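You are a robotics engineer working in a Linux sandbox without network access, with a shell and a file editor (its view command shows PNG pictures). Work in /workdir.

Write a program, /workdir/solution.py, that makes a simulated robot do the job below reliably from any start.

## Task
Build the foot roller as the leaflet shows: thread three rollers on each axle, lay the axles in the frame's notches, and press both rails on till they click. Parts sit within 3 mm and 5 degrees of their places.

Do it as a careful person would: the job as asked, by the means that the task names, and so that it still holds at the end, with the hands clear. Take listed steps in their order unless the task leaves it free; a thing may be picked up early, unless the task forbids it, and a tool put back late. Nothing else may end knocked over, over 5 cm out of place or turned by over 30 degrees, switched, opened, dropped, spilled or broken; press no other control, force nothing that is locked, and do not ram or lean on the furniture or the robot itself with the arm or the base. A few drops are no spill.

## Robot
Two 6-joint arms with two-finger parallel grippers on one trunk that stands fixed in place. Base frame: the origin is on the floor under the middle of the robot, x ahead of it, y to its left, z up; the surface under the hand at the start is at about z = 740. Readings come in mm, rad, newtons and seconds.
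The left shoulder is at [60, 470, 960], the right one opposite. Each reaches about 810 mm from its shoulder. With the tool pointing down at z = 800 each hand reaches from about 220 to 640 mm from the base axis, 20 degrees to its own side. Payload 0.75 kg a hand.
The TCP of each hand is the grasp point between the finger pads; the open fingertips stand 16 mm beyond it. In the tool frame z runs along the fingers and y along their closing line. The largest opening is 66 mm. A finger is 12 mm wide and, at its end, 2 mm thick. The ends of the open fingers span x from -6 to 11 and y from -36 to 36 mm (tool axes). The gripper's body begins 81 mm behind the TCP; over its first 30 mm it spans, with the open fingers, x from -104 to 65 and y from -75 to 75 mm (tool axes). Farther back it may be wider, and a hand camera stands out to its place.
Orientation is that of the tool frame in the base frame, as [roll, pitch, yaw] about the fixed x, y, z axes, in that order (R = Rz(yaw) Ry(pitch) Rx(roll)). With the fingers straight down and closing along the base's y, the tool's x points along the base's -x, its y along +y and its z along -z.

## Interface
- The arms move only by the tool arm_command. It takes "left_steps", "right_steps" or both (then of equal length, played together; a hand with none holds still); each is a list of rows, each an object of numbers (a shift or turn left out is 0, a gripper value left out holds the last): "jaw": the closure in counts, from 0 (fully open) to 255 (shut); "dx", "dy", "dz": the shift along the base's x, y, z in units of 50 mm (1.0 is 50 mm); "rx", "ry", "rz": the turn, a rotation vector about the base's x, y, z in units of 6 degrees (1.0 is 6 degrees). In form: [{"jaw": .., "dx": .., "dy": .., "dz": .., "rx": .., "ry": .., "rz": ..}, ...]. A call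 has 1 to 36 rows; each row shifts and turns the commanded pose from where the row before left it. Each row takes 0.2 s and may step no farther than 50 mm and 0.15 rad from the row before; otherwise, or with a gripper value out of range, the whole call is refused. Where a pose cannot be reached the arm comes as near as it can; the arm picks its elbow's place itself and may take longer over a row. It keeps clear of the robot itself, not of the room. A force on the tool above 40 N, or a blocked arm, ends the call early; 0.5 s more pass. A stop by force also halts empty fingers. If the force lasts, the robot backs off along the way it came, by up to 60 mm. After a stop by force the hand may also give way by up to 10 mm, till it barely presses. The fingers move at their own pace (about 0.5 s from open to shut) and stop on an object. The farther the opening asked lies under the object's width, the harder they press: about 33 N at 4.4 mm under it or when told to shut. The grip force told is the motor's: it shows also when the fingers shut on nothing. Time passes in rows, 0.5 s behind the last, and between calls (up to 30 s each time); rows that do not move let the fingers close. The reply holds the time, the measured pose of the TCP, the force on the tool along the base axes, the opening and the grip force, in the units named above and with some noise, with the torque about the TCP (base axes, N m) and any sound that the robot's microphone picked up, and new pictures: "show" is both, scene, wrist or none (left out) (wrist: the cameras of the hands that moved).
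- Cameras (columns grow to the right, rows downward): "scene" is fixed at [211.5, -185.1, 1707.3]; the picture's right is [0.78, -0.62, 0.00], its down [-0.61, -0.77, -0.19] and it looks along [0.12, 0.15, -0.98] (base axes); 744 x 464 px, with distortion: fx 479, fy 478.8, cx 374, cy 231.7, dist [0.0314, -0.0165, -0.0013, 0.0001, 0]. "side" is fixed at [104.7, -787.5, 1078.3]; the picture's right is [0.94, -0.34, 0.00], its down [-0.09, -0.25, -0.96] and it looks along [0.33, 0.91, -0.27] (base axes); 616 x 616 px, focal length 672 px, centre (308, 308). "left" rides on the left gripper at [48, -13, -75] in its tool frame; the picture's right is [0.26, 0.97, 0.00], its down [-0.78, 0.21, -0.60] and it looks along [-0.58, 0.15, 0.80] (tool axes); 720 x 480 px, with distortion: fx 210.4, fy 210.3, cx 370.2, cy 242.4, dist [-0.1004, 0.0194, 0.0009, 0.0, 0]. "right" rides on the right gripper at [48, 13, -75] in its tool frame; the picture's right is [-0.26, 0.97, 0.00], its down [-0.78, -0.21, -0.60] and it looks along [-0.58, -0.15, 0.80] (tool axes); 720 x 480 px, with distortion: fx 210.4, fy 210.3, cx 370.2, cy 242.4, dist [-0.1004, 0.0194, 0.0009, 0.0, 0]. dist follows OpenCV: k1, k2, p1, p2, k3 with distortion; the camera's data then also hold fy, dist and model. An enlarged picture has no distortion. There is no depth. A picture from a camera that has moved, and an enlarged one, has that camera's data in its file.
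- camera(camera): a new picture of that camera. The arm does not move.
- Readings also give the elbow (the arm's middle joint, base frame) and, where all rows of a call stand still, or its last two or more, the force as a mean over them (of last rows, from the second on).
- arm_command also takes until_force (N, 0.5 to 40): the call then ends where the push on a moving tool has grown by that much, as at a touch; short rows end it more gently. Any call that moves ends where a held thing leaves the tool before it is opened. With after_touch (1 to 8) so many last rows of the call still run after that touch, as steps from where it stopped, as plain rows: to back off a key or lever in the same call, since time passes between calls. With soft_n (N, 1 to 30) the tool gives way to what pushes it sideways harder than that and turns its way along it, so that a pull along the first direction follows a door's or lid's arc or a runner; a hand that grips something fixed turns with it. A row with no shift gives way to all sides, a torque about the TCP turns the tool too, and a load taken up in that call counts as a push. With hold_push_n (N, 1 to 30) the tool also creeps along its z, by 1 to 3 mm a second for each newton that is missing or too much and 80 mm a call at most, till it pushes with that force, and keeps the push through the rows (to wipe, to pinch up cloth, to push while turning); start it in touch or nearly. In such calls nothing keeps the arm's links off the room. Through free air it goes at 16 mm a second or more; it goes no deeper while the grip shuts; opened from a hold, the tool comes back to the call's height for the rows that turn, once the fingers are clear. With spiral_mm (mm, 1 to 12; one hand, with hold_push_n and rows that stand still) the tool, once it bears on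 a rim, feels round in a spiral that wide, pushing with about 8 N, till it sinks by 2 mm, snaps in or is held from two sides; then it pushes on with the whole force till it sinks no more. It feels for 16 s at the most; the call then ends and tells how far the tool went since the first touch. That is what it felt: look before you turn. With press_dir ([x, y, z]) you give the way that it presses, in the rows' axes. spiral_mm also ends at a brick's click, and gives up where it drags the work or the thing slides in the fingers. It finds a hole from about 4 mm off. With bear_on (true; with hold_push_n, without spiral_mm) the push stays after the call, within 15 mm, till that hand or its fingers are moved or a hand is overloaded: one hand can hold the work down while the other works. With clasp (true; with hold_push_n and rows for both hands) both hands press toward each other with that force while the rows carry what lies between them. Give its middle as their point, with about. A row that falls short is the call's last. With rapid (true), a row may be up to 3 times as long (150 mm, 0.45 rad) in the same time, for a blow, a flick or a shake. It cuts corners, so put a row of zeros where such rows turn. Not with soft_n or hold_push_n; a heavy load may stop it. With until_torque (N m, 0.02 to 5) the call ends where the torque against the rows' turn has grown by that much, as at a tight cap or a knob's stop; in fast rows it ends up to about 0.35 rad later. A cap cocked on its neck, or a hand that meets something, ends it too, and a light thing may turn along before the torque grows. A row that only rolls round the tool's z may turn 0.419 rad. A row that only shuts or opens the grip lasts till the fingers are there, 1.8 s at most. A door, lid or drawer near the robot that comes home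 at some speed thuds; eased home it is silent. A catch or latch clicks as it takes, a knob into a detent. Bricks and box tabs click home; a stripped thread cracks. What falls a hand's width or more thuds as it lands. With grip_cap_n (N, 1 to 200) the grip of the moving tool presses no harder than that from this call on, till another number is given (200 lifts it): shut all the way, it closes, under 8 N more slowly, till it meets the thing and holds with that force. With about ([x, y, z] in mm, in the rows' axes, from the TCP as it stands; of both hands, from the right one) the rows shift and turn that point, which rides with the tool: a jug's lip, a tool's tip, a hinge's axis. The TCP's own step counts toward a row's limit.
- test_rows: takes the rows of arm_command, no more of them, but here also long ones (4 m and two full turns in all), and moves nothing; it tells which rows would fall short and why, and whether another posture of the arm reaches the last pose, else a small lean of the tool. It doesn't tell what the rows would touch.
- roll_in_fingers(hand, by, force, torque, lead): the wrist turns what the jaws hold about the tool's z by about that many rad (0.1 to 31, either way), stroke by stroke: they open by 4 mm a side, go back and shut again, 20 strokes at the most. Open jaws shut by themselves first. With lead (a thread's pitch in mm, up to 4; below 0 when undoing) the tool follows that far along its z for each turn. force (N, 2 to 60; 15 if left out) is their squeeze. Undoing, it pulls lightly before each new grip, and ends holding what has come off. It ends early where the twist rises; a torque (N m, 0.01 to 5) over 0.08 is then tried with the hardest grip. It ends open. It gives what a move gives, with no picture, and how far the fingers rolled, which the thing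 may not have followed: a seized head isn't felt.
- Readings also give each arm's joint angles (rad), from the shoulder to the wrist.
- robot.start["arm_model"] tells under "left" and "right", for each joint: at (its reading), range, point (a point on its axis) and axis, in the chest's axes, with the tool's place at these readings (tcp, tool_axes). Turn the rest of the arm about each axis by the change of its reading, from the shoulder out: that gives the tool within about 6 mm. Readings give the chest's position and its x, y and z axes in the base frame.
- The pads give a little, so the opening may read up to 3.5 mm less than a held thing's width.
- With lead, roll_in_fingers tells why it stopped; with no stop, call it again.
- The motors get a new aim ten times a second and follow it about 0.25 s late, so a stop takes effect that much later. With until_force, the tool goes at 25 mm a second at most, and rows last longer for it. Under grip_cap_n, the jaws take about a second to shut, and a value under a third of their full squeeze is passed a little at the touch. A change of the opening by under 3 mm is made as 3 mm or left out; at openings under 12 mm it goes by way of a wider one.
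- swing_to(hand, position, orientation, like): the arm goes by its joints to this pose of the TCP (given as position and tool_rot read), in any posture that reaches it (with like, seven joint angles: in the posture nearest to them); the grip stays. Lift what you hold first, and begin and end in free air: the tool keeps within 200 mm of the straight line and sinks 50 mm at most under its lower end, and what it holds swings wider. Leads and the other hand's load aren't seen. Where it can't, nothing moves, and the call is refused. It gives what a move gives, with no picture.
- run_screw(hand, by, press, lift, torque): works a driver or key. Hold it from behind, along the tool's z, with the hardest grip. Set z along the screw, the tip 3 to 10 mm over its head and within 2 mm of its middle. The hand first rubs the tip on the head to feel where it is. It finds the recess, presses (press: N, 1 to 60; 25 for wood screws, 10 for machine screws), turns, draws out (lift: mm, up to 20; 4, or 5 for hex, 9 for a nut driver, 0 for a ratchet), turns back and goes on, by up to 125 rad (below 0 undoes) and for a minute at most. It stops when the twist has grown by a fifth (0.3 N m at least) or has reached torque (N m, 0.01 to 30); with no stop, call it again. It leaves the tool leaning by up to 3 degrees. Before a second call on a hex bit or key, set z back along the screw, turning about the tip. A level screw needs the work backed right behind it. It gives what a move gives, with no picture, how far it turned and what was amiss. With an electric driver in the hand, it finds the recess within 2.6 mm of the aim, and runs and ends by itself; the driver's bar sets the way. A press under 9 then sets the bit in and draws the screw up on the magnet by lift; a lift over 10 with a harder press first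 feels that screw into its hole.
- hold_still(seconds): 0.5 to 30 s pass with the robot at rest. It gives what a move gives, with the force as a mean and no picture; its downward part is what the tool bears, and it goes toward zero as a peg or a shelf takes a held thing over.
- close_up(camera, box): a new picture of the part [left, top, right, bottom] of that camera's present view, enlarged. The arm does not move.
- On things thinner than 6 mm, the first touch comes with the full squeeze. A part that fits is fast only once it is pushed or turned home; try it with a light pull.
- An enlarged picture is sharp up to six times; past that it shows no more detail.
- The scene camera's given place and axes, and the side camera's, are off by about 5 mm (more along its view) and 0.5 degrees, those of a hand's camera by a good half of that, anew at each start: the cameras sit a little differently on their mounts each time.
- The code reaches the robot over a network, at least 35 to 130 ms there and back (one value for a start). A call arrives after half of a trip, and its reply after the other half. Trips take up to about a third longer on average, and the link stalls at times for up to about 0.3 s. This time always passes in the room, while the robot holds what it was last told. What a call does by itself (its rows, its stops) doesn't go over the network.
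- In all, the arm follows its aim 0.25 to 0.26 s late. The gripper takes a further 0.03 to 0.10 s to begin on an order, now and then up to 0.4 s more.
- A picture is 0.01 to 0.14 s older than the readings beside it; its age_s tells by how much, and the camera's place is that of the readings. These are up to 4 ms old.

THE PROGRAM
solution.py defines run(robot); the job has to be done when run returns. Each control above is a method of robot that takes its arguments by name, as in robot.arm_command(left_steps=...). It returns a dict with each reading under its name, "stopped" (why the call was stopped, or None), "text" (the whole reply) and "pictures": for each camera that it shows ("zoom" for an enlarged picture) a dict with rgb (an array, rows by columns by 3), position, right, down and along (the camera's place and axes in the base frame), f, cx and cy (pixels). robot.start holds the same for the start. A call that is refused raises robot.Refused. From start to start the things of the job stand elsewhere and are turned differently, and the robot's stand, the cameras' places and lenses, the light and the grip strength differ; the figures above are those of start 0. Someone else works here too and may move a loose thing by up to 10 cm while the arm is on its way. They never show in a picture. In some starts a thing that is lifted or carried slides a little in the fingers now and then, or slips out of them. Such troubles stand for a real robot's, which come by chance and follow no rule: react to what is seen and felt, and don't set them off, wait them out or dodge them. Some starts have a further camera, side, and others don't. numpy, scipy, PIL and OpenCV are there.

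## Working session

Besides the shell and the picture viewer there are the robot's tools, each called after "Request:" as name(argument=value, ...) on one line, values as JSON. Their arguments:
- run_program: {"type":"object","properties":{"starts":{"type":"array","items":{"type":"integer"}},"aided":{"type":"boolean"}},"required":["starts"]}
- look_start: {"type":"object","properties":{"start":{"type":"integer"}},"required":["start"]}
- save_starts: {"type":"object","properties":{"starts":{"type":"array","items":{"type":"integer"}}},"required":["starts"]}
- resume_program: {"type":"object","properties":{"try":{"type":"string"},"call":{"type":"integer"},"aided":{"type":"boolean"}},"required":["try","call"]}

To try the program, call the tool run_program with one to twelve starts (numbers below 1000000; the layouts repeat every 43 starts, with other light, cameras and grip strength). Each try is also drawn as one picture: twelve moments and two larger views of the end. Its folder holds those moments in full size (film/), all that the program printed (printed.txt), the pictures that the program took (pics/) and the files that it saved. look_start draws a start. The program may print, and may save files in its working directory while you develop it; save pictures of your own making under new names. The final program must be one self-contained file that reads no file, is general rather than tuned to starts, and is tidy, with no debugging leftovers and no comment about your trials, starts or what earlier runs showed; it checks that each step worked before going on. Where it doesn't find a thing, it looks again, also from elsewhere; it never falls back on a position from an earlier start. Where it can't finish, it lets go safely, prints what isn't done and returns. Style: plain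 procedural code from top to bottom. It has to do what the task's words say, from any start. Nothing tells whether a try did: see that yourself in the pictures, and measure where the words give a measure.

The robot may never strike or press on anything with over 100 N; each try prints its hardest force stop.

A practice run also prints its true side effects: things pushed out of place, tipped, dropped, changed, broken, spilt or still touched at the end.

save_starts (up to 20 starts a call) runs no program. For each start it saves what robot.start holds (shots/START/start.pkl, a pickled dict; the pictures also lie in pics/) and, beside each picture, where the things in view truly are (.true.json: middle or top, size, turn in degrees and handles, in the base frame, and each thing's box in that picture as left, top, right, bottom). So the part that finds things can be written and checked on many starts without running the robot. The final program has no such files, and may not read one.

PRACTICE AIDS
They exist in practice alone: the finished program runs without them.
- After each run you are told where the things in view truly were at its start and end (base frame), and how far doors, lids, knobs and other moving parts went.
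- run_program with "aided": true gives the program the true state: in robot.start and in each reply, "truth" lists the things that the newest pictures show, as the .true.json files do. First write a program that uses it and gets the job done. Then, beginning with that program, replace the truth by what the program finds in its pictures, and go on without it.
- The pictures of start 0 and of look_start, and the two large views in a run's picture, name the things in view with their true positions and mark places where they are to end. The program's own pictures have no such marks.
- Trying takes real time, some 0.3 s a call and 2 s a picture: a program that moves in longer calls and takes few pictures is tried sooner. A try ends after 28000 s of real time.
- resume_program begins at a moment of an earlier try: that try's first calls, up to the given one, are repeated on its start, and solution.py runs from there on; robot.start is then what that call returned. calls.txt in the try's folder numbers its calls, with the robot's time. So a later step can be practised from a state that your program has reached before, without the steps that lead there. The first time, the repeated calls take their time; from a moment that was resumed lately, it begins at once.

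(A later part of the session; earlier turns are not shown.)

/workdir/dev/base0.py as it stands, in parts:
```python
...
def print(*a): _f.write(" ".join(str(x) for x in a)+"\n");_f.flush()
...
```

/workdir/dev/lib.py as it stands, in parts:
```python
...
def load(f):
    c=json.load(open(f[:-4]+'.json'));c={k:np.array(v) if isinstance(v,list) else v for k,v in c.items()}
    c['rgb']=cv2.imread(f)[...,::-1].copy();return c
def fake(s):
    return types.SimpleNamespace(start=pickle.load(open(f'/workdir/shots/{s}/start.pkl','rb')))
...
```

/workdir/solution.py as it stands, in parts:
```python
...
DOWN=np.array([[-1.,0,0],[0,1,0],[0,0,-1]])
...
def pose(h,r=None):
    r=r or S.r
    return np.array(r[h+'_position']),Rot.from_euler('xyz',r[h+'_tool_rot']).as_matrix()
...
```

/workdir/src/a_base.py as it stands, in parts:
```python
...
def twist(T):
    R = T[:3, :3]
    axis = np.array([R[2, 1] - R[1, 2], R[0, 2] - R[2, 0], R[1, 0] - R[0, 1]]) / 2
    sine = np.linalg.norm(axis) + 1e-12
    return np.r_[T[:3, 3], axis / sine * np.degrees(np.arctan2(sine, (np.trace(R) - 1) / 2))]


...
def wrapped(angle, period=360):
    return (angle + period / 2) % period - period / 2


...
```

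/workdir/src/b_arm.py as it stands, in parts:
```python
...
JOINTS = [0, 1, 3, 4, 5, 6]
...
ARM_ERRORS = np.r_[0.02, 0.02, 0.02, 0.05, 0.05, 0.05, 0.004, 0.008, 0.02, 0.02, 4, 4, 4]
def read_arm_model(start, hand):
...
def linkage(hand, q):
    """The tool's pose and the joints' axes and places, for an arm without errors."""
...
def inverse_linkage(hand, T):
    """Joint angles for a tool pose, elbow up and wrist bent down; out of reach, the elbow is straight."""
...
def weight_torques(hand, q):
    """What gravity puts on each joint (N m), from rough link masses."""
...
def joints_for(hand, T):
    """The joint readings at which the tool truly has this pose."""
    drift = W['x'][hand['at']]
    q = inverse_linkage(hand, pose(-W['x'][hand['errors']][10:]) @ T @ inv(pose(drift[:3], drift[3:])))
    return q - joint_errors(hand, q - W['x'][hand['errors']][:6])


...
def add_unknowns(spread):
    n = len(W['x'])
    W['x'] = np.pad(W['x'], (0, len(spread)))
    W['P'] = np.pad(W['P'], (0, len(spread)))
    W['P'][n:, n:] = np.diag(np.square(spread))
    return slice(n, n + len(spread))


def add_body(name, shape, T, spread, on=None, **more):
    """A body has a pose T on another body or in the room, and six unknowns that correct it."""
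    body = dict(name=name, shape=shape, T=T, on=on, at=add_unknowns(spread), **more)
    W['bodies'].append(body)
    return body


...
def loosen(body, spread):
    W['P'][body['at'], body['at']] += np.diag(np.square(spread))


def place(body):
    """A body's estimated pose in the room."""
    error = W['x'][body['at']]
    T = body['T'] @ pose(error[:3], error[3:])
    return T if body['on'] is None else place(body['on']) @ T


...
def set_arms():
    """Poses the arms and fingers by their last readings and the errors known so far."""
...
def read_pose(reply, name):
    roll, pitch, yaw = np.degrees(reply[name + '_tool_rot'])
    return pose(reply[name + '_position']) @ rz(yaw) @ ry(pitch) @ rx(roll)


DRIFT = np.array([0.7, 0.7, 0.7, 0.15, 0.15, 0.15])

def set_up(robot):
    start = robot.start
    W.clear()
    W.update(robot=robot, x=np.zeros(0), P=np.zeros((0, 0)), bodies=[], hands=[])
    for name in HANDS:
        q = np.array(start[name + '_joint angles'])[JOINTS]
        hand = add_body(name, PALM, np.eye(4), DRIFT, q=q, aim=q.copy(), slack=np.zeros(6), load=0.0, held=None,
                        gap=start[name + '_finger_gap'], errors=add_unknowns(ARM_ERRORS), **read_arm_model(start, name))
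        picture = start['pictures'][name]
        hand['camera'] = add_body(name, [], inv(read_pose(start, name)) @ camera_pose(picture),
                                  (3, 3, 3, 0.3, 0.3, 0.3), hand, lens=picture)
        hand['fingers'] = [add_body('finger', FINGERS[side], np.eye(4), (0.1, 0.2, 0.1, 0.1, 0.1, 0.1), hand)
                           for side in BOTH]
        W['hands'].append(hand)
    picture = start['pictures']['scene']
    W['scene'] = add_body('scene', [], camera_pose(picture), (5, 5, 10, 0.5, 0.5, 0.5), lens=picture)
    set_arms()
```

View /tmp/m.png

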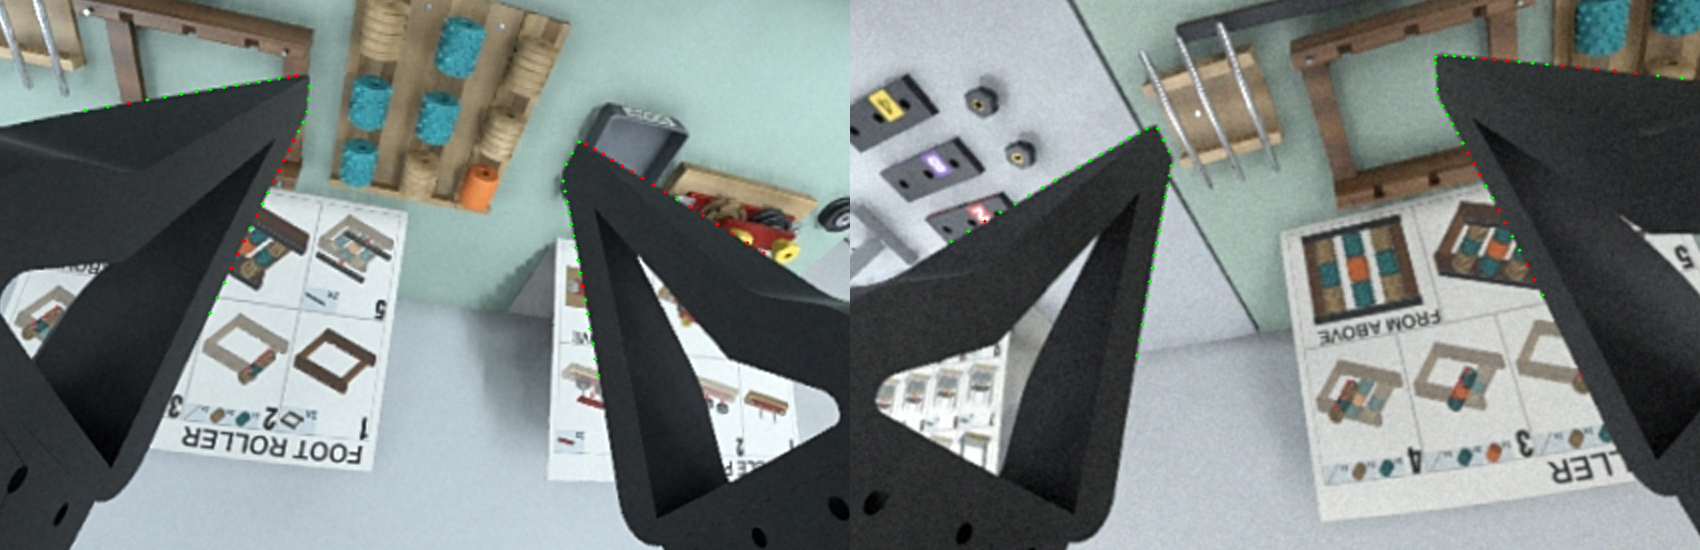

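```bash
cd /workdir; cat > dev/t2.py <<'E'
exec(open('/workdir/dev/lib.py').read())
for s in(1,3,7):
  r=fake(s);set_up(r);L=pickle.load(open(f'runs/006_start{s}/log.pkl','rb'))
  for h in W['hands']:
    nm=h['name'];X=[];last=h['q']
    for n,tag,rr,pics,cmd in L:
        if tag!='move':continue
        q=np.array(rr[nm+'_joint angles'])[JOINTS];T=np.eye(4);T[:3,3],T[:3,:3]=cmd[nm];qc=inverse_linkage(h,T)
        if np.abs(q-last).max()>.02 and np.abs(qc-q).max()<.1:X.append(np.r_[qc-q,weight_torques(h,q),np.sign(q-last),np.abs(q-last)])
        last=q
    X=np.array(X);out=[]
    for j in range(6):
        m=X[:,18+j]>.05;A=np.c_[np.ones(m.sum()),X[m,6+j],X[m,12+j]]
        k=np.linalg.lstsq(A,X[m,j],rcond=1e-3)[0];out.append('j%d c%5.1f g%5.1f f%5.1f r%4.1f'%(j+1,*(k*1e3),1e3*np.std(X[m,j]-A@k)))
    print(s,nm[0],len(X),' | '.join(out))
print(X[:,6:12].mean(0),X[:,6:12].std(0))
E
python3 dev/t2.py; grep -n "" runs/005_start2/out.txt | head -5
```

```text
1 l 59 j1 c  7.1 g  0.0 f  2.1 r 5.7 | j2 c 25.1 g -2.9 f 12.0 r 6.2 | j3 c-137.5 g 35.0 f 16.8 r 6.9 | j4 c -2.6 g 32.5 f  4.6 r12.4 | j5 c  2.4 g 17.6 f  6.5 r11.9 | j6 c  6.2 g  0.0 f -1.6 r10.4
1 r 64 j1 c  3.3 g  0.0 f  1.4 r 5.4 | j2 c 25.2 g -3.3 f 11.7 r 4.0 | j3 c-49.4 g 10.1 f  8.5 r 9.8 | j4 c -2.4 g-15.6 f -5.5 r20.8 | j5 c -2.9 g 26.5 f  5.9 r10.7 | j6 c  4.4 g  0.0 f -7.1 r18.3
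3 l 56 j1 c  2.4 g  0.0 f  0.7 r 5.9 | j2 c 32.2 g -2.9 f 10.7 r 9.8 | j3 c-146.9 g 36.9 f 16.9 r 7.6 | j4 c  2.0 g 84.1 f  9.9 r 8.5 | j5 c -3.0 g -2.2 f  3.8 r14.4 | j6 c  1.5 g  0.0 f -2.6 r 8.5
3 r 63 j1 c  0.7 g  0.0 f  3.3 r 5.9 | j2 c 19.7 g -2.3 f 10.4 r 3.3 | j3 c-71.5 g 21.2 f 10.7 r 5.6 | j4 c  1.7 g-145.2 f  2.0 r20.2 | j5 c-26.9 g  4.9 f -0.5 r16.0 | j6 c 11.6 g -0.0 f  8.6 r18.6
7 l 60 j1 c  2.6 g  0.0 f  0.2 r 7.7 | j2 c 13.8 g -1.4 f  9.2 r 4.6 | j3 c-77.8 g 18.0 f 12.1 r13.0 | j4 c -0.9 g -5.4 f  3.0 r11.5 | j5 c  0.2 g 32.5 f  5.5 r11.7 | j6 c  5.2 g  0.0 f -2.6 r10.3
7 r 66 j1 c  7.6 g  0.0 f -1.2 r 6.6 | j2 c 19.9 g -2.2 f 13.7 r 4.8 | j3 c-45.1 g  9.0 f 10.7 r12.0 | j4 c -8.2 g-30.2 f -3.5 r14.6 | j5 c -1.2 g  2.9 f  6.1 r14.2 | j6 c 11.4 g  0.0 f -3.7 r13.3
[ 0.    8.14  3.79 -0.    0.04  0.  ] [0.   1.17 0.11 0.05 0.11 0.  ]grep: runs/005_start2/out.txt: No such file or directory
```

```bash
cd /workdir; cat > src/d_move.py <<'E'


# ---------------------------------------------------------------- moving

FRICTION = np.array([2.5, 11, 6, 3, 3.5, 2.5]) * 1e-3
SAG = np.array([0, 2.5, 5, 10, 10, 0]) * 1e-3


def take_readings(reply):
    for hand in W['hands']:
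        q = np.array(reply[hand['name'] + '_joint angles'])[JOINTS]
        change = np.abs(q - hand['q']).max()
        keep = np.exp(-change / 0.5) * (0.9 if change > 0.001 else 1)
        at = hand['at']
        W['x'][at] *= keep
        W['P'][at, :] *= keep
        W['P'][:, at] *= keep
        loosen(hand, DRIFT * np.sqrt(1 - keep ** 2))
        hand.update(q=q, gap=reply[hand['name'] + '_finger_gap'], force=np.array(reply[hand['name'] + '_ft_force']))
    set_arms()
    return reply


def bearing(hand, point):
    return np.degrees(np.arctan2(*(point - hand['shoulder'])[1::-1]))


def attitude(hand, T):
    """A tool pose as its place, then its turn about the vertical, its sideways lean and its forward lean."""
    M = (T @ DOWN)[:3, :3]
    turn, lean, pitch = np.degrees([np.arctan2(-M[0, 1], M[1, 1]), np.arcsin(M[2, 1]), np.arctan2(-M[2, 0], M[2, 2])])
    ahead = bearing(hand, T[:3, 3] - hand['wrist'] * T[:3, 2])
    return np.r_[T[:3, 3], ahead + wrapped(turn - ahead), lean, pitch]


def tool_pose(a):
    return pose(a[:3]) @ rz(a[3]) @ rx(a[4]) @ ry(a[5]) @ DOWN


def jaw_count(gap):
    return int(np.clip(round((66.1 - gap) * 255 / 66.1), 0, 255))


def drive(hand, path, still=1, gap=None, **options):
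    """Leads the joints through these readings, making up for the joints' sag and friction."""
    rows, before, slack = [], hand['q'], hand['slack']
    lead = hand['aim'] - before - slack + SAG * weight_torques(hand, before)
    T = linkage(hand, hand['aim'])[0]
    for q in path:
        moving = np.abs(q - before) > 0.001
        slack = np.where(moving, FRICTION * np.sign(q - before), slack)
        before = np.where(moving, q, before)
        aim = before + lead + slack - SAG * weight_torques(hand, q)
        ahead = linkage(hand, aim)[0]
        step = np.r_[(ahead - T)[:3, 3] / 50, twist(ahead @ inv(T))[3:] / 6]
        parts = int(max(np.linalg.norm(step[:3]), np.linalg.norm(step[3:]) / 1.4)) + 1
        rows += [dict(zip(('dx', 'dy', 'dz', 'rx', 'ry', 'rz'), (step / parts).tolist()))] * parts
        T = ahead
    rows += [{}] * still
    if gap is not None:
        rows[0] = dict(rows[0], jaw=jaw_count(gap))
    hand.update(aim=aim, slack=slack)
    for first in range(0, len(rows), 36):
        reply = take_readings(W['robot'].arm_command(**{hand['name'] + '_steps': rows[first:first + 36]}, **options))
        if reply['stopped']:
            hand.update(aim=hand['q'] - SAG * weight_torques(hand, hand['q']), slack=np.zeros(6))
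            break
    return reply


def move(hand, goal, speed=150, **options):
    """Takes the tool to a pose along a straight line, starting and ending gently."""
    a, b = attitude(hand, place(hand)), attitude(hand, goal)
    length = max(np.linalg.norm((b - a)[:3]), 4 * np.linalg.norm((b - a)[3:]))
    count = int(length / (0.2 * speed) + np.sqrt(length) / 4) + 1
    shares = np.arange(1, count + 1) / count
    shares = 0.3 * shares + 0.35 * (1 - np.cos(np.pi * shares))
    return drive(hand, [joints_for(hand, tool_pose(a + share * (b - a))) for share in shares], **options)


def miss(hand, goal):
    """The tool's distance from a pose, each degree counting as 2 mm."""
    return np.linalg.norm(twist(inv(goal) @ place(hand)) * (1, 1, 1, 2, 2, 2))


def settle(hand, goal, within=1.0, tries=5):
    for _ in range(tries):
        if miss(hand, goal) <= within:
            break
        drive(hand, [joints_for(hand, goal)])
E
cat > dev/hooks.py <<'E'


# ---- dev hooks
import pickle, time, traceback
np.set_printoptions(precision=2, suppress=True, linewidth=200)
_out = open('out.txt', 'w')
def log(*a):
    _out.write(' '.join(str(x) for x in a) + '\n'); _out.flush()
E
cat > build.py <<'E'
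import sys,glob
src=''.join(open(f).read() for f in sorted(glob.glob('/workdir/src/[a-y]_*.py')))
if len(sys.argv)>1:
    src+=open('/workdir/dev/hooks.py').read()+''.join(open(f).read() for f in sys.argv[1:])
else:
    src=''.join(l for l in src.splitlines(True) if not l.rstrip().endswith('# DEV'))
compile(src,'solution.py','exec');open('/workdir/solution.py','w').write(src);print(len(src.splitlines()),'lines')
E
cat > dev/x1.py <<'E'
def run(robot):
    set_up(robot);rng=np.random.default_rng(1);D=[]
    for h in W['hands']:
        s=-h['sense']
        for k in range(7):
            a=np.r_[rng.uniform(250,480),s*rng.uniform(120,300),rng.uniform(830,880),rng.uniform(-60,60),rng.uniform(-15,15),rng.uniform(-15,15)]
            for i,d in enumerate((0,(0,0,-20,0,0,0),(3,0,0,0,0,0),(0,-2,0,0,0,0),(25,0,0,0,0,0))):
                a=a+d;g=tool_pose(a);q0=h['q'];r=move(h,g,speed=150 if i==0 else 60,still=1);e=[joints_for(h,g)-h['q']];m=[miss(h,g)];qa=h['q']
                if i<2:
                    take_readings(robot.hold_still(seconds=1));log('   creep',(h['q']-qa)*1e3)
                D.append((h['name'],k,i,q0,h['q'],h['aim'].copy(),h['slack'].copy()))
                for t in range(4):
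                    q0=h['q'];drive(h,[joints_for(h,g)]);e.append(joints_for(h,g)-h['q']);m.append(miss(h,g))
                    D.append((h['name'],k,-1,q0,h['q'],h['aim'].copy(),h['slack'].copy()))
                log(h['name'],k,i,np.array(m),*[np.round(x*1e3).astype(int) for x in e[:4]],r['stopped'] or '')
    pickle.dump(D,open('d.pkl','wb'))
E
python3 build.py dev/x1.py
```

```text
568 lines
```

Request:
run_program(starts=[1], aided=true)

```text
start 1: the program ran to its end; ended at 442 s after 378 calls; force stops 0; side effects: none; picture: runs/009_start1/film.png
truly, at the start (base frame, mm): roller frame middle [465.0, -80.0, 766.0], turned -90.0 degrees; roller axle middle [420.0, -231.0, 762.0], turned -90.0 degrees; ribbed roller middle [352.0, 225.0, 768.0], turned -90.0 degrees; knobbly roller middle [352.0, 155.0, 768.0], turned -90.0 degrees; ribbed roller middle [430.0, 225.0, 768.0], turned -90.0 degrees; roller axle middle [420.0, -271.0, 762.0], turned -90.0 degrees; knobbly roller middle [430.0, 155.0, 768.0], turned -90.0 degrees; smooth roller middle [508.0, 225.0, 768.0], turned -90.0 degrees; knobbly roller middle [430.0, 85.0, 768.0], turned -90.0 degrees; roller axle middle [420.0, -307.0, 762.0], turned -90.0 degrees; ribbed roller middle [508.0, 155.0, 768.0], turned -90.0 degrees; knobbly roller middle [508.0, 85.0, 768.0], turned -90.0 degrees; ribbed roller middle [352.0, 85.0, 768.0], turned -90.0 degrees; keeper rail middle [286.0, -113.0, 747.0], turned -99.0 degrees; keeper rail middle [349.0, -174.0, 747.0], turned 85.0 degrees; leaflet middle [689.0, -50.0, 873.0], turned -89.0 degrees
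truly, at the end (base frame, mm): roller frame middle [465.0, -80.0, 766.0], turned -90.0 degrees; roller axle middle [420.0, -231.0, 762.0], turned -90.0 degrees; ribbed roller middle [352.0, 225.0, 768.0], turned -90.0 degrees; knobbly roller middle [352.0, 155.0, 768.0], turned -90.0 degrees; ribbed roller middle [430.0, 225.0, 768.0], turned -90.0 degrees; roller axle middle [420.0, -271.0, 762.0], turned -90.0 degrees; knobbly roller middle [430.0, 155.0, 768.0], turned -90.0 degrees; smooth roller middle [508.0, 225.0, 768.0], turned -90.0 degrees; knobbly roller middle [430.0, 85.0, 768.0], turned -90.0 degrees; roller axle middle [420.0, -307.0, 762.0], turned -90.0 degrees; ribbed roller middle [508.0, 155.0, 768.0], turned -90.0 degrees; knobbly roller middle [508.0, 85.0, 768.0], turned -90.0 degrees; ribbed roller middle [352.0, 85.0, 768.0], turned -90.0 degrees; keeper rail middle [286.0, -113.0, 747.0], turned -99.0 degrees; keeper rail middle [349.0, -174.0, 747.0], turned 85.0 degrees; star knob middle [401.0, -495.0, 750.0], turned 90.0 degrees
```

```bash
cd /workdir; head -30 runs/009_start1/out.txt | tr -s ' '; python3 - <<'E'
import re,numpy as np
M=[]
for l in open('runs/009_start1/out.txt'):
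    m=re.match(r'(\w+) (\d) (\d) \[(.*?)\]',l)
    if m:M.append([int(m[3])]+[float(x) for x in m[4].split()])
M=np.array(M)
for i in range(5):print(i,np.median(M[M[:,0]==i,1:],0),M[M[:,0]==i,1:].max(0))
E
```

```text
 creep [0. 2. 0. 0. 0. 0.]
left 0 0 [6.44 0.97 0.79 2.28 3.52] [ -8 8 -15 17 -5 -20] [ 3 -1 1 -3 2 6] [-1 -1 2 -3 -1 1] [-4 5 1 8 -1 -3] 
 creep [ 0. 0. 0. 0. -2. 0.]
left 0 1 [1.46 1.67 2.09 1.53 1.5 ] [ 1 -1 3 6 -2 -1] [ 1 2 -2 -7 5 -5] [ 1 -1 0 6 -3 8] [-1 2 0 4 4 -8] 
left 0 2 [2.98 1.38 1.56 2.04 1.47] [ 2 -1 -3 7 -3 -6] [ 1 1 2 -4 1 6] [ 1 5 -3 -4 6 3] [ 1 -1 -3 8 2 -8] 
left 0 3 [2.85 1.3 1.54 1.15 1.93] [ 2 0 0 -3 13 4] [ 0 0 0 6 -4 -5] [-1 -2 3 -7 -6 2] [-1 1 0 2 4 -1] 
left 0 4 [0.87 1.64 1.07 1.23 2.49] [ 1 -1 2 1 -6 -1] [ 1 -1 5 1 -3 -1] [ 1 -1 -3 1 6 -1] [ 1 -1 0 1 -4 -1] 
 creep [ 0. 0. -1. 0. 0. 0.]
left 1 0 [4.13 2.28 0.95 1.98 1.79] [ 9 -7 11 -31 -18 33] [ 0 -7 4 -1 -2 0] [ 0 0 0 3 1 -4] [ 0 4 -3 -8 7 7] 
 creep [ 0. 0. 2. 0. -2. 0.]
left 1 1 [0.91 1.7 2.04 0.86 1.75] [ 0 5 -7 2 8 -2] [-2 -2 5 -5 -8 4] [ 3 -2 0 0 4 4] [-2 0 -2 4 4 -3] 
left 1 2 [1.98 0.55 0.97 0.6 0.6 ] [ 3 4 -4 0 3 -1] [-2 1 -3 3 3 -1] [-1 -1 -1 -2 3 -1] [-1 -1 -1 1 3 -1] 
left 1 3 [1.42 1.44 1.12 1.85 2.27] [ -4 -4 7 7 -12 -9] [ 2 -4 5 -2 0 0] [ 2 3 -7 -2 7 5] [-2 3 -5 1 -1 0] 
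left 1 4 [0.7 1.14 2.11 1.6 1.8 ] [-2 1 0 2 -2 -3] [-2 -2 3 0 0 -3] [ 2 -2 -2 -5 0 4] [ 0 -2 3 4 1 4] 
 creep [ 0. 0. 0. 2. -2. 0.]
left 2 0 [3.74 1.88 1.36 1.81 2.58] [-1 15 -5 7 -1 -7] [-1 -1 -5 4 9 -1] [-1 1 -1 -7 -1 4] [-1 2 4 5 -3 -1] 
 creep [ 0. 0. 0. 0. -2. 0.]
left 2 1 [2.12 0.84 1.25 1.12 1.4 ] [ 0 4 0 -1 -10 5] [ 0 -2 -2 -5 4 5] [ 0 4 -2 2 -1 2] [ 0 -3 0 -3 4 -3] 
left 2 2 [2.74 1.04 3.54 1.67 1.5 ] [-3 2 -6 4 1 -3] [-1 -3 1 2 1 -3] [ 9 2 5 -17 -2 21] [-5 0 -4 2 8 -5] 
left 2 3 [0.76 2.27 3.05 2.43 1.03] [ 2 -3 3 -5 -2 4] [ 0 2 -1 9 8 -6] [-1 -5 1 -5 -8 11] [ -3 4 3 9 -2 -20] 
left 2 4 [1.78 1.18 1.69 0.58 2.17] [-2 -2 -3 -3 5 3] [ -2 0 4 4 -5 -12] [-2 0 6 6 -4 -5] [-2 2 -1 4 3 -2] 
 creep [ 0. 0. -2. 0. 2. 0.]
left 3 0 [3.15 1.32 1.14 2.42 1.54] [ 2 -1 -1 10 2 -12] [ 1 -6 5 0 -5 0] [ 1 -1 1 -5 2 3] [ 1 -1 1 10 0 -5] 
 creep [0. 0. 0. 0. 0. 0.]
left 3 1 [1. 1.55 1.74 1.8 1.31] [ 2 4 -4 -3 5 6] [ 2 -1 -1 2 -3 3] [ 2 -1 1 -2 5 -4] [-3 -1 -1 9 -3 -3] 
left 3 2 [1.84 1.18 1.22 1.05 1.53] [-3 2 -6 2 3 -9] [ 3 -3 6 -2 -8 6] [ 1 -3 2 2 1 3] [ 1 -1 2 0 1 -4] 
left 3 3 [2.57 1.28 1.25 1.66 1.17] [ 2 -1 -5 -1 -1 7] [ 0 -1 2 4 2 -5] [ 0 -1 1 -4 0 7] [ 0 -1 -3 3 0 0] 
left 3 4 [2.25 0.89 2.12 1.03 0.97] [ 2 5 -2 4 2 4] [ 2 -1 0 -6 2 3] [ -2 -6 3 4 0 -10] [ 2 -1 0 -4 0 10] 
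 creep [0. 1. 0. 0. 0. 0.]
left 4 0 [0.91 1.12 0.72 1.44 1.09] [ 3 0 0 -4 1 0] [ 0 -1 0 -4 -1 0] [-2 -1 2 5 -1 0] [-2 -1 -1 0 -1 0] 
0 [3.465 1.295 1.345 1.815 1.92 ] [6.44 2.61 4.24 2.42 3.52]
1 [1.7   1.33  1.62  1.445 1.66 ] [3.5  2.94 2.41 3.12 2.37]
2 [1.975 1.24  1.515 1.305 1.485] [3.64 3.49 3.54 4.21 3.45]
3 [1.48  1.475 1.535 1.505 1.3  ] [2.85 2.27 3.05 2.74 2.49]
4 [1.815 1.135 2.025 1.225 1.43 ] [4.59 1.66 3.93 2.96 2.49]
```

```bash
cd /workdir; cat > dev/t3.py <<'E'
import pickle,numpy as np,cv2,sys
D=pickle.load(open(sys.argv[1]+'/d.pkl','rb'))
im=np.full((660,1500,3),255,np.uint8)
for hi,nm in enumerate(('left','right')):
  d=[x for x in D if x[0]==nm]
  for j in range(6):
    cx,cy=125+250*j,165+330*hi
    cv2.line(im,(cx-120,cy),(cx+120,cy),(200,200,200));cv2.line(im,(cx,cy-150),(cx,cy+150),(200,200,200));cv2.line(im,(cx-120,cy+120),(cx+120,cy-120),(200,200,200))
    for v in(-20,-10,10,20):cv2.line(im,(cx+4*v,cy-3),(cx+4*v,cy+3),(0,0,0))
    for a,b in zip(d,d[1:]):
        if b[2]==-1:
            da=(b[5]-a[5])[j]*1e3;dq=(b[4]-b[3])[j]*1e3;rev=b[6][j]!=a[6][j]
            cv2.circle(im,(int(cx+4*da),int(cy-4*dq+np.random.randn())),2,(0,0,255) if rev else (255,0,0),-1)
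cv2.imwrite('/tmp/m.png',im)
E
python3 dev/t3.py runs/009_start1
```

```text
(no output)
```

View /tmp/m.png

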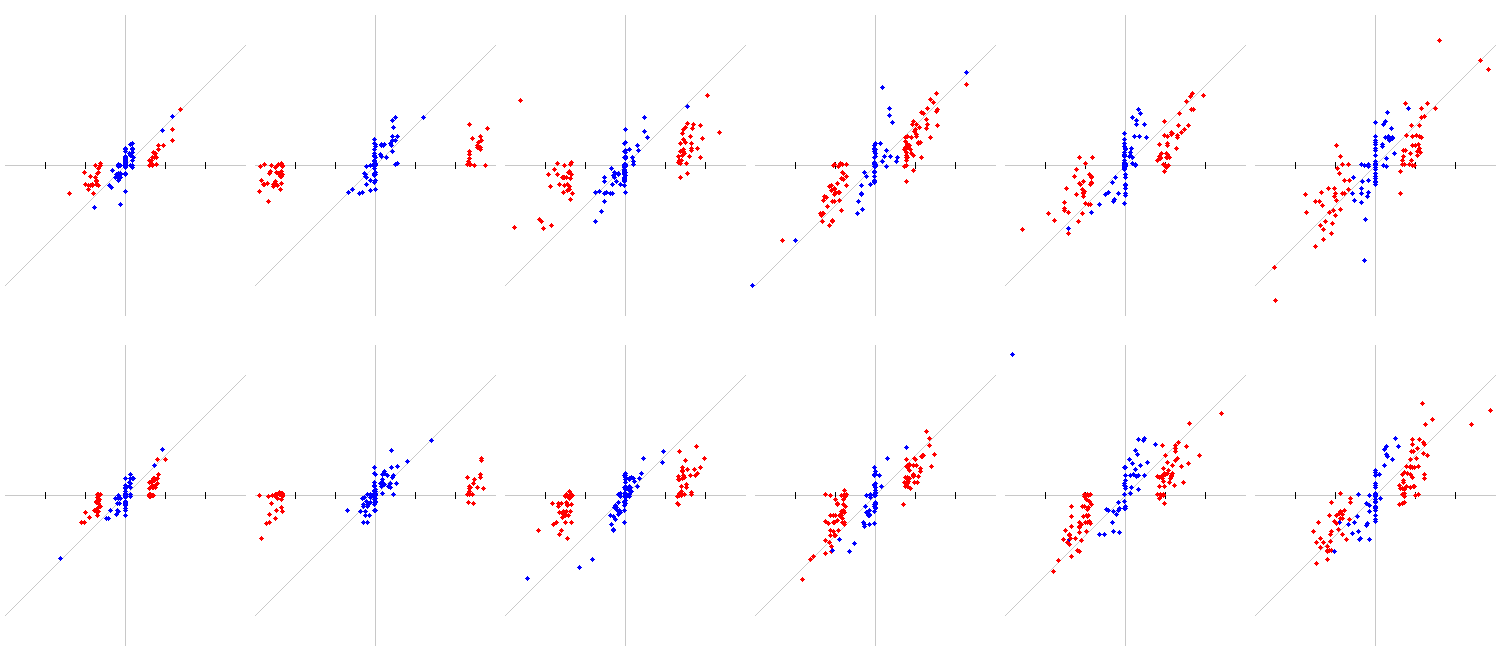

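```bash
cd /workdir; cat > dev/x2.py <<'E'
def run(robot):
    set_up(robot);h=W['hands'][0]
    g=tool_pose(np.array([400,150,850,0,0,0.]));move(h,g);q0=h['q']
    def show(tag,r):
        take_readings(r);T,ax,pl=linkage(h,h['q']);F=np.array(r['left_ft_force']);M=np.array(r['left_moment'])
        tau=(np.cross(T[:3,3]-pl,F)*ax).sum(1)/1000+ax@M
        log(tag,np.round((h['q']-q0)*1e3).astype(int),'p',np.array(r['left_position']),'tau',tau)
    for i in range(4):show('still',robot.arm_command(left_steps=[{},{}]))
    for i in range(4):show('jaw',robot.arm_command(left_steps=[{'jaw':50*i},{}]))
    for i in range(8):show('tiny',robot.arm_command(left_steps=[{'dx':.0005*(-1)**i},{}]))
    for i in range(8):
        robot.arm_command(left_steps=[{'dz':.2},{'dz':.2}]);show('down',robot.arm_command(left_steps=[{'dz':-.2},{'dz':-.2},{}]))
    for i in range(8):
        robot.arm_command(left_steps=[{'dz':.2},{'dz':.2}]);show('slow',robot.arm_command(left_steps=[{'dz':-.04}]*10+[{}]))
    for i in range(8):
        robot.arm_command(left_steps=[{'dz':.2},{'dz':.2}]);show('until',robot.arm_command(left_steps=[{'dz':-.2},{'dz':-.2},{}],until_force=30))
    for i in range(8):show('updown',robot.arm_command(left_steps=[{'dz':.2},{'dz':.2},{'dz':-.2},{'dz':-.2},{}]))
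    for i in range(4):show('other',robot.arm_command(right_steps=[{'dz':.1}]))
E
python3 build.py dev/x2.py
```

```text
570 lines
```

Request:
run_program(starts=[1], aided=true)

```text
start 1: the program ran to its end; ended at 106 s after 77 calls; force stops 0; side effects: none; picture: runs/010_start1/film.png
truly, at the start (base frame, mm): roller frame middle [465.0, -80.0, 766.0], turned -90.0 degrees; roller axle middle [420.0, -231.0, 762.0], turned -90.0 degrees; ribbed roller middle [352.0, 225.0, 768.0], turned -90.0 degrees; knobbly roller middle [352.0, 155.0, 768.0], turned -90.0 degrees; ribbed roller middle [430.0, 225.0, 768.0], turned -90.0 degrees; roller axle middle [420.0, -271.0, 762.0], turned -90.0 degrees; knobbly roller middle [430.0, 155.0, 768.0], turned -90.0 degrees; smooth roller middle [508.0, 225.0, 768.0], turned -90.0 degrees; knobbly roller middle [430.0, 85.0, 768.0], turned -90.0 degrees; roller axle middle [420.0, -307.0, 762.0], turned -90.0 degrees; ribbed roller middle [508.0, 155.0, 768.0], turned -90.0 degrees; knobbly roller middle [508.0, 85.0, 768.0], turned -90.0 degrees; ribbed roller middle [352.0, 85.0, 768.0], turned -90.0 degrees; keeper rail middle [286.0, -113.0, 747.0], turned -99.0 degrees; keeper rail middle [349.0, -174.0, 747.0], turned 85.0 degrees; leaflet middle [689.0, -50.0, 873.0], turned -89.0 degrees
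truly, at the end (base frame, mm): roller frame middle [465.0, -80.0, 766.0], turned -90.0 degrees; roller axle middle [420.0, -231.0, 762.0], turned -90.0 degrees; ribbed roller middle [352.0, 225.0, 768.0], turned -90.0 degrees; knobbly roller middle [352.0, 155.0, 768.0], turned -90.0 degrees; ribbed roller middle [430.0, 225.0, 768.0], turned -90.0 degrees; roller axle middle [420.0, -271.0, 762.0], turned -90.0 degrees; knobbly roller middle [430.0, 155.0, 768.0], turned -90.0 degrees; smooth roller middle [508.0, 225.0, 768.0], turned -90.0 degrees; knobbly roller middle [430.0, 85.0, 768.0], turned -90.0 degrees; roller axle middle [420.0, -307.0, 762.0], turned -90.0 degrees; ribbed roller middle [508.0, 155.0, 768.0], turned -90.0 degrees; knobbly roller middle [508.0, 85.0, 768.0], turned -90.0 degrees; ribbed roller middle [352.0, 85.0, 768.0], turned -90.0 degrees; keeper rail middle [286.0, -113.0, 747.0], turned -99.0 degrees; keeper rail middle [349.0, -174.0, 747.0], turned 85.0 degrees; scrap tray middle [440.0, 380.0, 755.0], turned -88.0 degrees
```

```bash
cd /workdir; cat $(ls -d runs/* | tail -1)/out.txt | tr -s ' '
```

```text
still [0 0 0 2 0 0] p [398.3 151. 849.3] tau [ 0.24 -0.99 0.89 -0.07 1.25 -0.07]
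still [0 0 0 2 0 0] p [398.3 151. 849.2] tau [ 0.29 -0.2 1.41 -0.04 1.31 -0.1 ]
still [0 1 0 2 0 0] p [398.4 151. 849.2] tau [-0.01 -0.67 0.89 -0.16 1.09 -0.08]
still [0 1 0 2 0 0] p [398.5 150.9 849.1] tau [ 0.16 -0.57 1. -0.07 1.11 -0.09]
jaw [ 0 1 0 2 -1 0] p [398.5 150.9 849. ] tau [ 0.48 -0.63 0.69 0.08 0.92 -0.03]
jaw [ 0 1 0 4 -1 -4] p [398.2 150.5 849. ] tau [ 0.52 -0.78 0.33 0.08 0.73 -0.06]
jaw [ 0 3 -2 4 2 0] p [398. 151.2 848.5] tau [ 0.58 1.75 4.55 0.25 2.31 -0. ]
jaw [-2 3 -2 7 2 -4] p [398.2 151.2 848.6] tau [-0.05 0.38 2.37 -0.18 1.53 -0.06]
tiny [-2 3 -2 7 2 -4] p [398.3 151.2 848.6] tau [ 0.05 0.17 2.03 -0.1 1.35 -0.05]
tiny [-2 3 -3 7 2 -4] p [398.4 151.1 848.6] tau [ 0.53 0.32 1.97 0.1 1.23 -0.03]
tiny [-2 3 -3 7 2 -4] p [398.5 151.1 848.6] tau [ 0.27 0.08 1.78 -0.01 1.19 -0. ]
tiny [-2 3 -3 7 2 -4] p [398.5 151. 848.6] tau [ 0.32 0.22 1.73 0.03 1.11 -0.01]
tiny [-2 3 -3 9 2 -4] p [398.5 150.8 848.5] tau [ 0.3 0.22 1.72 -0.01 1.1 -0.05]
tiny [-2 3 -3 9 2 -4] p [398.6 150.8 848.5] tau [ 0.18 -0.25 1.32 -0.04 1.01 -0.02]
tiny [-2 3 -3 9 2 -4] p [398.6 150.8 848.5] tau [ 0.31 0.11 1.41 -0.02 0.92 -0.05]
tiny [-2 3 -3 9 2 -4] p [398.7 150.8 848.5] tau [ 0.31 0.04 1.37 0.02 0.94 -0.01]
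down [-4 0 -9 9 4 -5] p [400.3 149.5 852.3] tau [-0.05 -2.39 -2.03 -0.14 -0.24 -0.07]
down [-4 -2 -9 9 4 -5] p [400.2 149.6 852.3] tau [ 0.21 -2.5 -2.08 -0.01 -0.25 -0.04]
down [ -4 0 -10 9 4 -5] p [400.4 149.4 852.4] tau [ 0.34 -2.21 -2.03 0.09 -0.32 0.01]
down [ -5 -4 -10 9 7 -7] p [400.8 150.5 853.4] tau [-0.16 -1.93 -1.73 -0.11 -0.23 -0.03]
down [-5 -4 -5 9 2 -7] p [400.4 150.6 852.4] tau [-0.01 -2.08 -1.79 -0.07 -0.19 -0.02]
down [-5 -4 -9 9 6 -7] p [400.6 150.7 853.5] tau [-0.32 -2.59 -2.34 -0.16 -0.41 -0.02]
down [-5 -6 -5 9 4 -7] p [400.1 150.9 852.8] tau [-0.02 -1.8 -1.52 -0.07 -0.11 -0.01]
down [-5 -6 -3 9 2 -7] p [400.1 151. 853.2] tau [ 0.26 -1.96 -1.86 0.02 -0.3 -0.05]
slow [-5 -2 -7 9 4 -7] p [400.3 150.8 852.6] tau [ 0.48 -2.02 -1.48 0.14 -0.03 0.01]
slow [-5 -2 -7 9 2 -7] p [401. 150.4 852. ] tau [ 0.37 -2.21 -1.73 0.09 -0.12 -0.04]
slow [-5 -2 -7 9 6 -7] p [400.6 150.8 852.3] tau [ 0.02 -1.94 -1.44 -0.02 -0.01 0.01]
slow [ -5 0 -10 9 6 -7] p [400.8 150.3 852. ] tau [-0.05 -1.34 -0.81 -0.03 0.22 -0.01]
slow [-5 -2 -7 9 4 -7] p [400.4 151. 852.2] tau [-0.11 -1.86 -1.36 -0.07 0.03 -0.03]
slow [-5 -2 -7 9 2 -7] p [400.8 150.6 852. ] tau [-0.09 -2.28 -1.82 -0.06 -0.13 -0.01]
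slow [-5 0 -7 9 6 -7] p [400.4 151.1 851.7] tau [ 0.2 -1.77 -0.88 0.01 0.32 -0.03]
slow [-5 -2 -9 9 4 -7] p [400.9 150.4 852.6] tau [ 0.05 -2.1 -1.82 -0.04 -0.22 -0.04]
until [-5 -4 -5 9 2 -7] p [400.5 150.8 852.7] tau [ 0.2 -1.93 -1.6 0.06 -0.14 -0.03]
until [-5 -4 -5 9 4 -7] p [400.5 151. 852.8] tau [ 0.19 -2.05 -1.64 0.08 -0.12 0.01]
until [-5 -2 -7 9 2 -7] p [401. 150.8 852. ] tau [ 0.44 -2.34 -2.24 0.15 -0.41 0.01]
until [-7 -6 -2 9 2 -7] p [400.2 151.4 852.1] tau [-0.28 -1.73 -1.49 -0.11 -0.13 -0.01]
until [-7 -4 -3 11 2 -7] p [400.5 151.1 852.4] tau [ 0.12 -1.89 -1.93 0.05 -0.36 -0.03]
until [-7 -4 -5 11 2 -7] p [400.6 150.9 852.3] tau [-0.04 -2.28 -1.9 -0.05 -0.2 -0.02]
until [-7 -6 -5 11 4 -7] p [400.5 151. 853.1] tau [ 0.06 -2.06 -2.01 0.01 -0.35 -0.01]
until [-7 -4 -3 11 0 -7] p [400.5 151.3 852.2] tau [-0.3 -2.27 -1.89 -0.11 -0.19 -0.02]
updown [-7 -2 -5 11 0 -7] p [400.9 150.9 851.7] tau [ 0.32 -2.49 -1.91 0.1 -0.1 0.01]
updown [-7 0 -9 11 4 -7] p [401.1 150.5 851.9] tau [ 0.17 -2.06 -1.69 0.05 -0.17 -0.03]
updown [-7 0 -5 11 2 -7] p [400.3 151.1 850.9] tau [-0.11 -2.07 -2.08 -0.03 -0.41 0. ]
updown [-7 0 -5 11 2 -7] p [400.5 151. 851.1] tau [-0.17 -1.81 -1.38 -0.11 -0.02 -0.03]
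updown [-7 0 -5 11 0 -7] p [400.3 151.2 850.9] tau [ 0.15 -2.03 -1.62 0.04 -0.09 -0.02]
updown [ -7 1 -10 11 4 -7] p [401.3 150.4 851.8] tau [-0.36 -2.37 -1.95 -0.13 -0.23 0. ]
updown [-7 1 -3 11 2 -7] p [400. 151.5 850. ] tau [ 0.02 -1.72 -2.24 0.02 -0.68 -0.04]
updown [-7 -2 -7 11 2 -7] p [400.8 150.9 852. ] tau [ 0.17 -1.83 -1.55 0.06 -0.14 -0.03]
other [-7 -2 -7 11 2 -7] p [400.7 151. 851.8] tau [-0.19 -2.53 -1.99 -0.05 -0.16 0. ]
other [-7 0 -5 11 2 -7] p [400.6 151.1 851.6] tau [ 0.42 -2.47 -1.83 0.15 -0.09 -0.03]
other [-7 0 -5 11 2 -7] p [400.4 151.1 851.2] tau [-0.19 -1.72 -0.98 -0.09 0.19 0. ]
other [-5 0 -5 11 2 -7] p [400.3 151.2 851. ] tau [ 0.08 -1.55 -1.21 -0.01 -0.03 -0.02]
```

```bash
cd /workdir; python3 - <<'E'
import re
s=open('src/d_move.py').read()
s=s.replace("""        q = np.array(reply[hand['name'] + '_joint angles'])[JOINTS]
""","""        q = read_joints(reply, hand)
""")
open('src/d_move.py','w').write(s)
s=open('src/b_arm.py').read()
s=s.replace("""DRIFT = np""","""def read_joints(reply, hand):
    \"\"\"The tool's pose is read more finely than the joints, so their angles are reckoned back from it.\"\"\"
    coarse = np.array(reply[hand['name'] + '_joint angles'])[JOINTS]
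    fine = inverse_linkage(hand, read_pose(reply, hand['name']))
    return fine if np.abs(fine - coarse).max() < 0.03 else coarse


DRIFT = np""")
s=s.replace("""        q = np.array(start[name + '_joint angles'])[JOINTS]
        hand = add_body(name, PALM, np.eye(4), DRIFT, q=q, aim=q.copy(), slack=np.zeros(6), load=0.0, held=None,
                        gap=start[name + '_finger_gap'], errors=add_unknowns(ARM_ERRORS), **read_arm_model(start, name))
""","""        hand = add_body(name, PALM, np.eye(4), DRIFT, slack=np.zeros(6), load=0.0, held=None,
                        gap=start[name + '_finger_gap'], errors=add_unknowns(ARM_ERRORS), **read_arm_model(start, name))
        hand['q'] = hand['aim'] = read_joints(start, hand)
""")
open('src/b_arm.py','w').write(s)
E
python3 build.py dev/x1.py
```

```text
575 lines
```

Request:
run_program(starts=[1], aided=true)

```text
start 1: the program ran to its end; ended at 444 s after 378 calls; force stops 0; side effects: none; picture: runs/011_start1/film.png
truly, at the start (base frame, mm): roller frame middle [465.0, -80.0, 766.0], turned -90.0 degrees; roller axle middle [420.0, -231.0, 762.0], turned -90.0 degrees; ribbed roller middle [352.0, 225.0, 768.0], turned -90.0 degrees; knobbly roller middle [352.0, 155.0, 768.0], turned -90.0 degrees; ribbed roller middle [430.0, 225.0, 768.0], turned -90.0 degrees; roller axle middle [420.0, -271.0, 762.0], turned -90.0 degrees; knobbly roller middle [430.0, 155.0, 768.0], turned -90.0 degrees; smooth roller middle [508.0, 225.0, 768.0], turned -90.0 degrees; knobbly roller middle [430.0, 85.0, 768.0], turned -90.0 degrees; roller axle middle [420.0, -307.0, 762.0], turned -90.0 degrees; ribbed roller middle [508.0, 155.0, 768.0], turned -90.0 degrees; knobbly roller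 middle [508.0, 85.0, 768.0], turned -90.0 degrees; ribbed roller middle [352.0, 85.0, 768.0], turned -90.0 degrees; keeper rail middle [286.0, -113.0, 747.0], turned -99.0 degrees; keeper rail middle [349.0, -174.0, 747.0], turned 85.0 degrees; leaflet middle [689.0, -50.0, 873.0], turned -89.0 degrees
truly, at the end (base frame, mm): roller frame middle [465.0, -80.0, 766.0], turned -90.0 degrees; roller axle middle [420.0, -231.0, 762.0], turned -90.0 degrees; ribbed roller middle [352.0, 225.0, 768.0], turned -90.0 degrees; knobbly roller middle [352.0, 155.0, 768.0], turned -90.0 degrees; ribbed roller middle [430.0, 225.0, 768.0], turned -90.0 degrees; roller axle middle [420.0, -271.0, 762.0], turned -90.0 degrees; knobbly roller middle [430.0, 155.0, 768.0], turned -90.0 degrees; smooth roller middle [508.0, 225.0, 768.0], turned -90.0 degrees; knobbly roller middle [430.0, 85.0, 768.0], turned -90.0 degrees; roller axle middle [420.0, -307.0, 762.0], turned -90.0 degrees; ribbed roller middle [508.0, 155.0, 768.0], turned -90.0 degrees; knobbly roller middle [508.0, 85.0, 768.0], turned -90.0 degrees; ribbed roller middle [352.0, 85.0, 768.0], turned -90.0 degrees; keeper rail middle [286.0, -113.0, 747.0], turned -99.0 degrees; keeper rail middle [349.0, -174.0, 747.0], turned 85.0 degrees; star knob middle [401.0, -495.0, 750.0], turned 90.0 degrees
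```

```bash
cd /workdir; R=$(ls -d runs/* | tail -1); cat > dev/t4.py <<'E'
import re,numpy as np,sys
M=[]
for l in open(sys.argv[1]+'/out.txt'):
    m=re.match(r'(\w+) (\d) (\d) \[(.*?)\]',l)
    if m:M.append([int(m[3])]+[float(x) for x in m[4].split()])
M=np.array(M)
for i in range(5):print(i,np.median(M[M[:,0]==i,1:],0).round(2),M[M[:,0]==i,1:].max(0))
E
python3 dev/t4.py $R; python3 dev/t3.py $R
```

```text
0 [3.68 1.48 1.52 1.42 1.5 ] [6.42 2.27 2.39 2.27 2.86]
1 [1.48 1.24 1.5  1.74 1.33] [4.72 2.46 2.43 2.76 2.07]
2 [1.62 1.27 1.46 1.39 1.46] [3.81 2.1  2.41 2.21 3.72]
3 [1.7  1.58 1.38 1.49 1.18] [2.54 2.13 2.51 3.99 2.75]
4 [1.87 1.16 1.23 1.51 1.21] [3.91 2.08 2.36 3.34 4.69]
```

View /tmp/m.png

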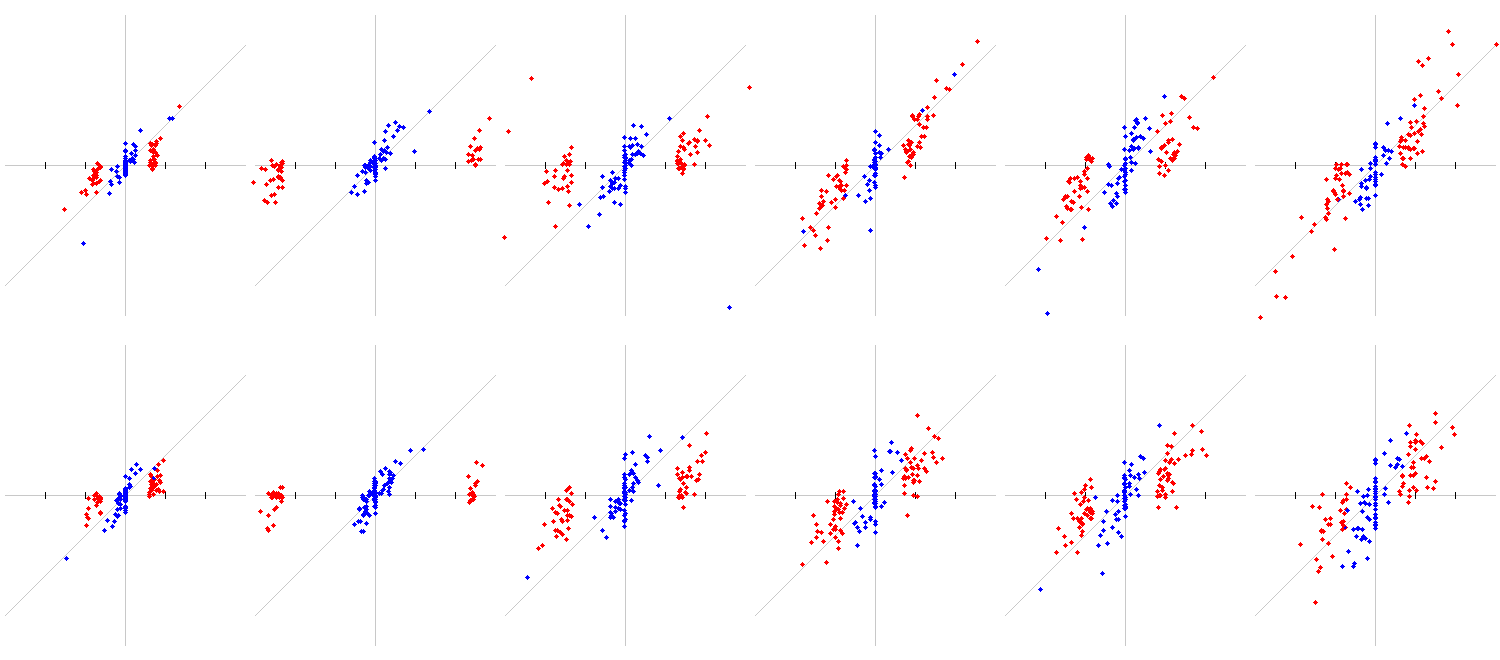

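```bash
cd /workdir; cat > dev/x2.py <<'E'
def run(robot):
    set_up(robot);h=W['hands'][0]
    g=tool_pose(np.array([350,200,920,0,0,0.]));move(h,g);aim=h['aim'].copy();u=np.array([1,1,-1,1,1,1.])
    def go(d,n=1,still=1):
        nonlocal aim
        T=linkage(h,aim)[0];aim=aim+d;A=linkage(h,aim)[0];s=np.r_[(A-T)[:3,3]/50,twist(A@inv(T))[3:]/6]/n
        take_readings(robot.arm_command(left_steps=[dict(zip(('dx','dy','dz','rx','ry','rz'),s.tolist()))]*n+[{}]*still))
        return twist(inv(A)@linkage(h,h['q'])[0])
    go(u*.04,2)
    for d,n,still in((1,1,1),(3,1,1),(3,1,5),(10,1,1),(10,5,1)):
        for i in range(10):
            e=go(u*d*1e-3,n,still);log(d,n,still,np.round((h['q']-aim)*1e3,1),e)
E
python3 build.py dev/x2.py
```

```text
571 lines
```

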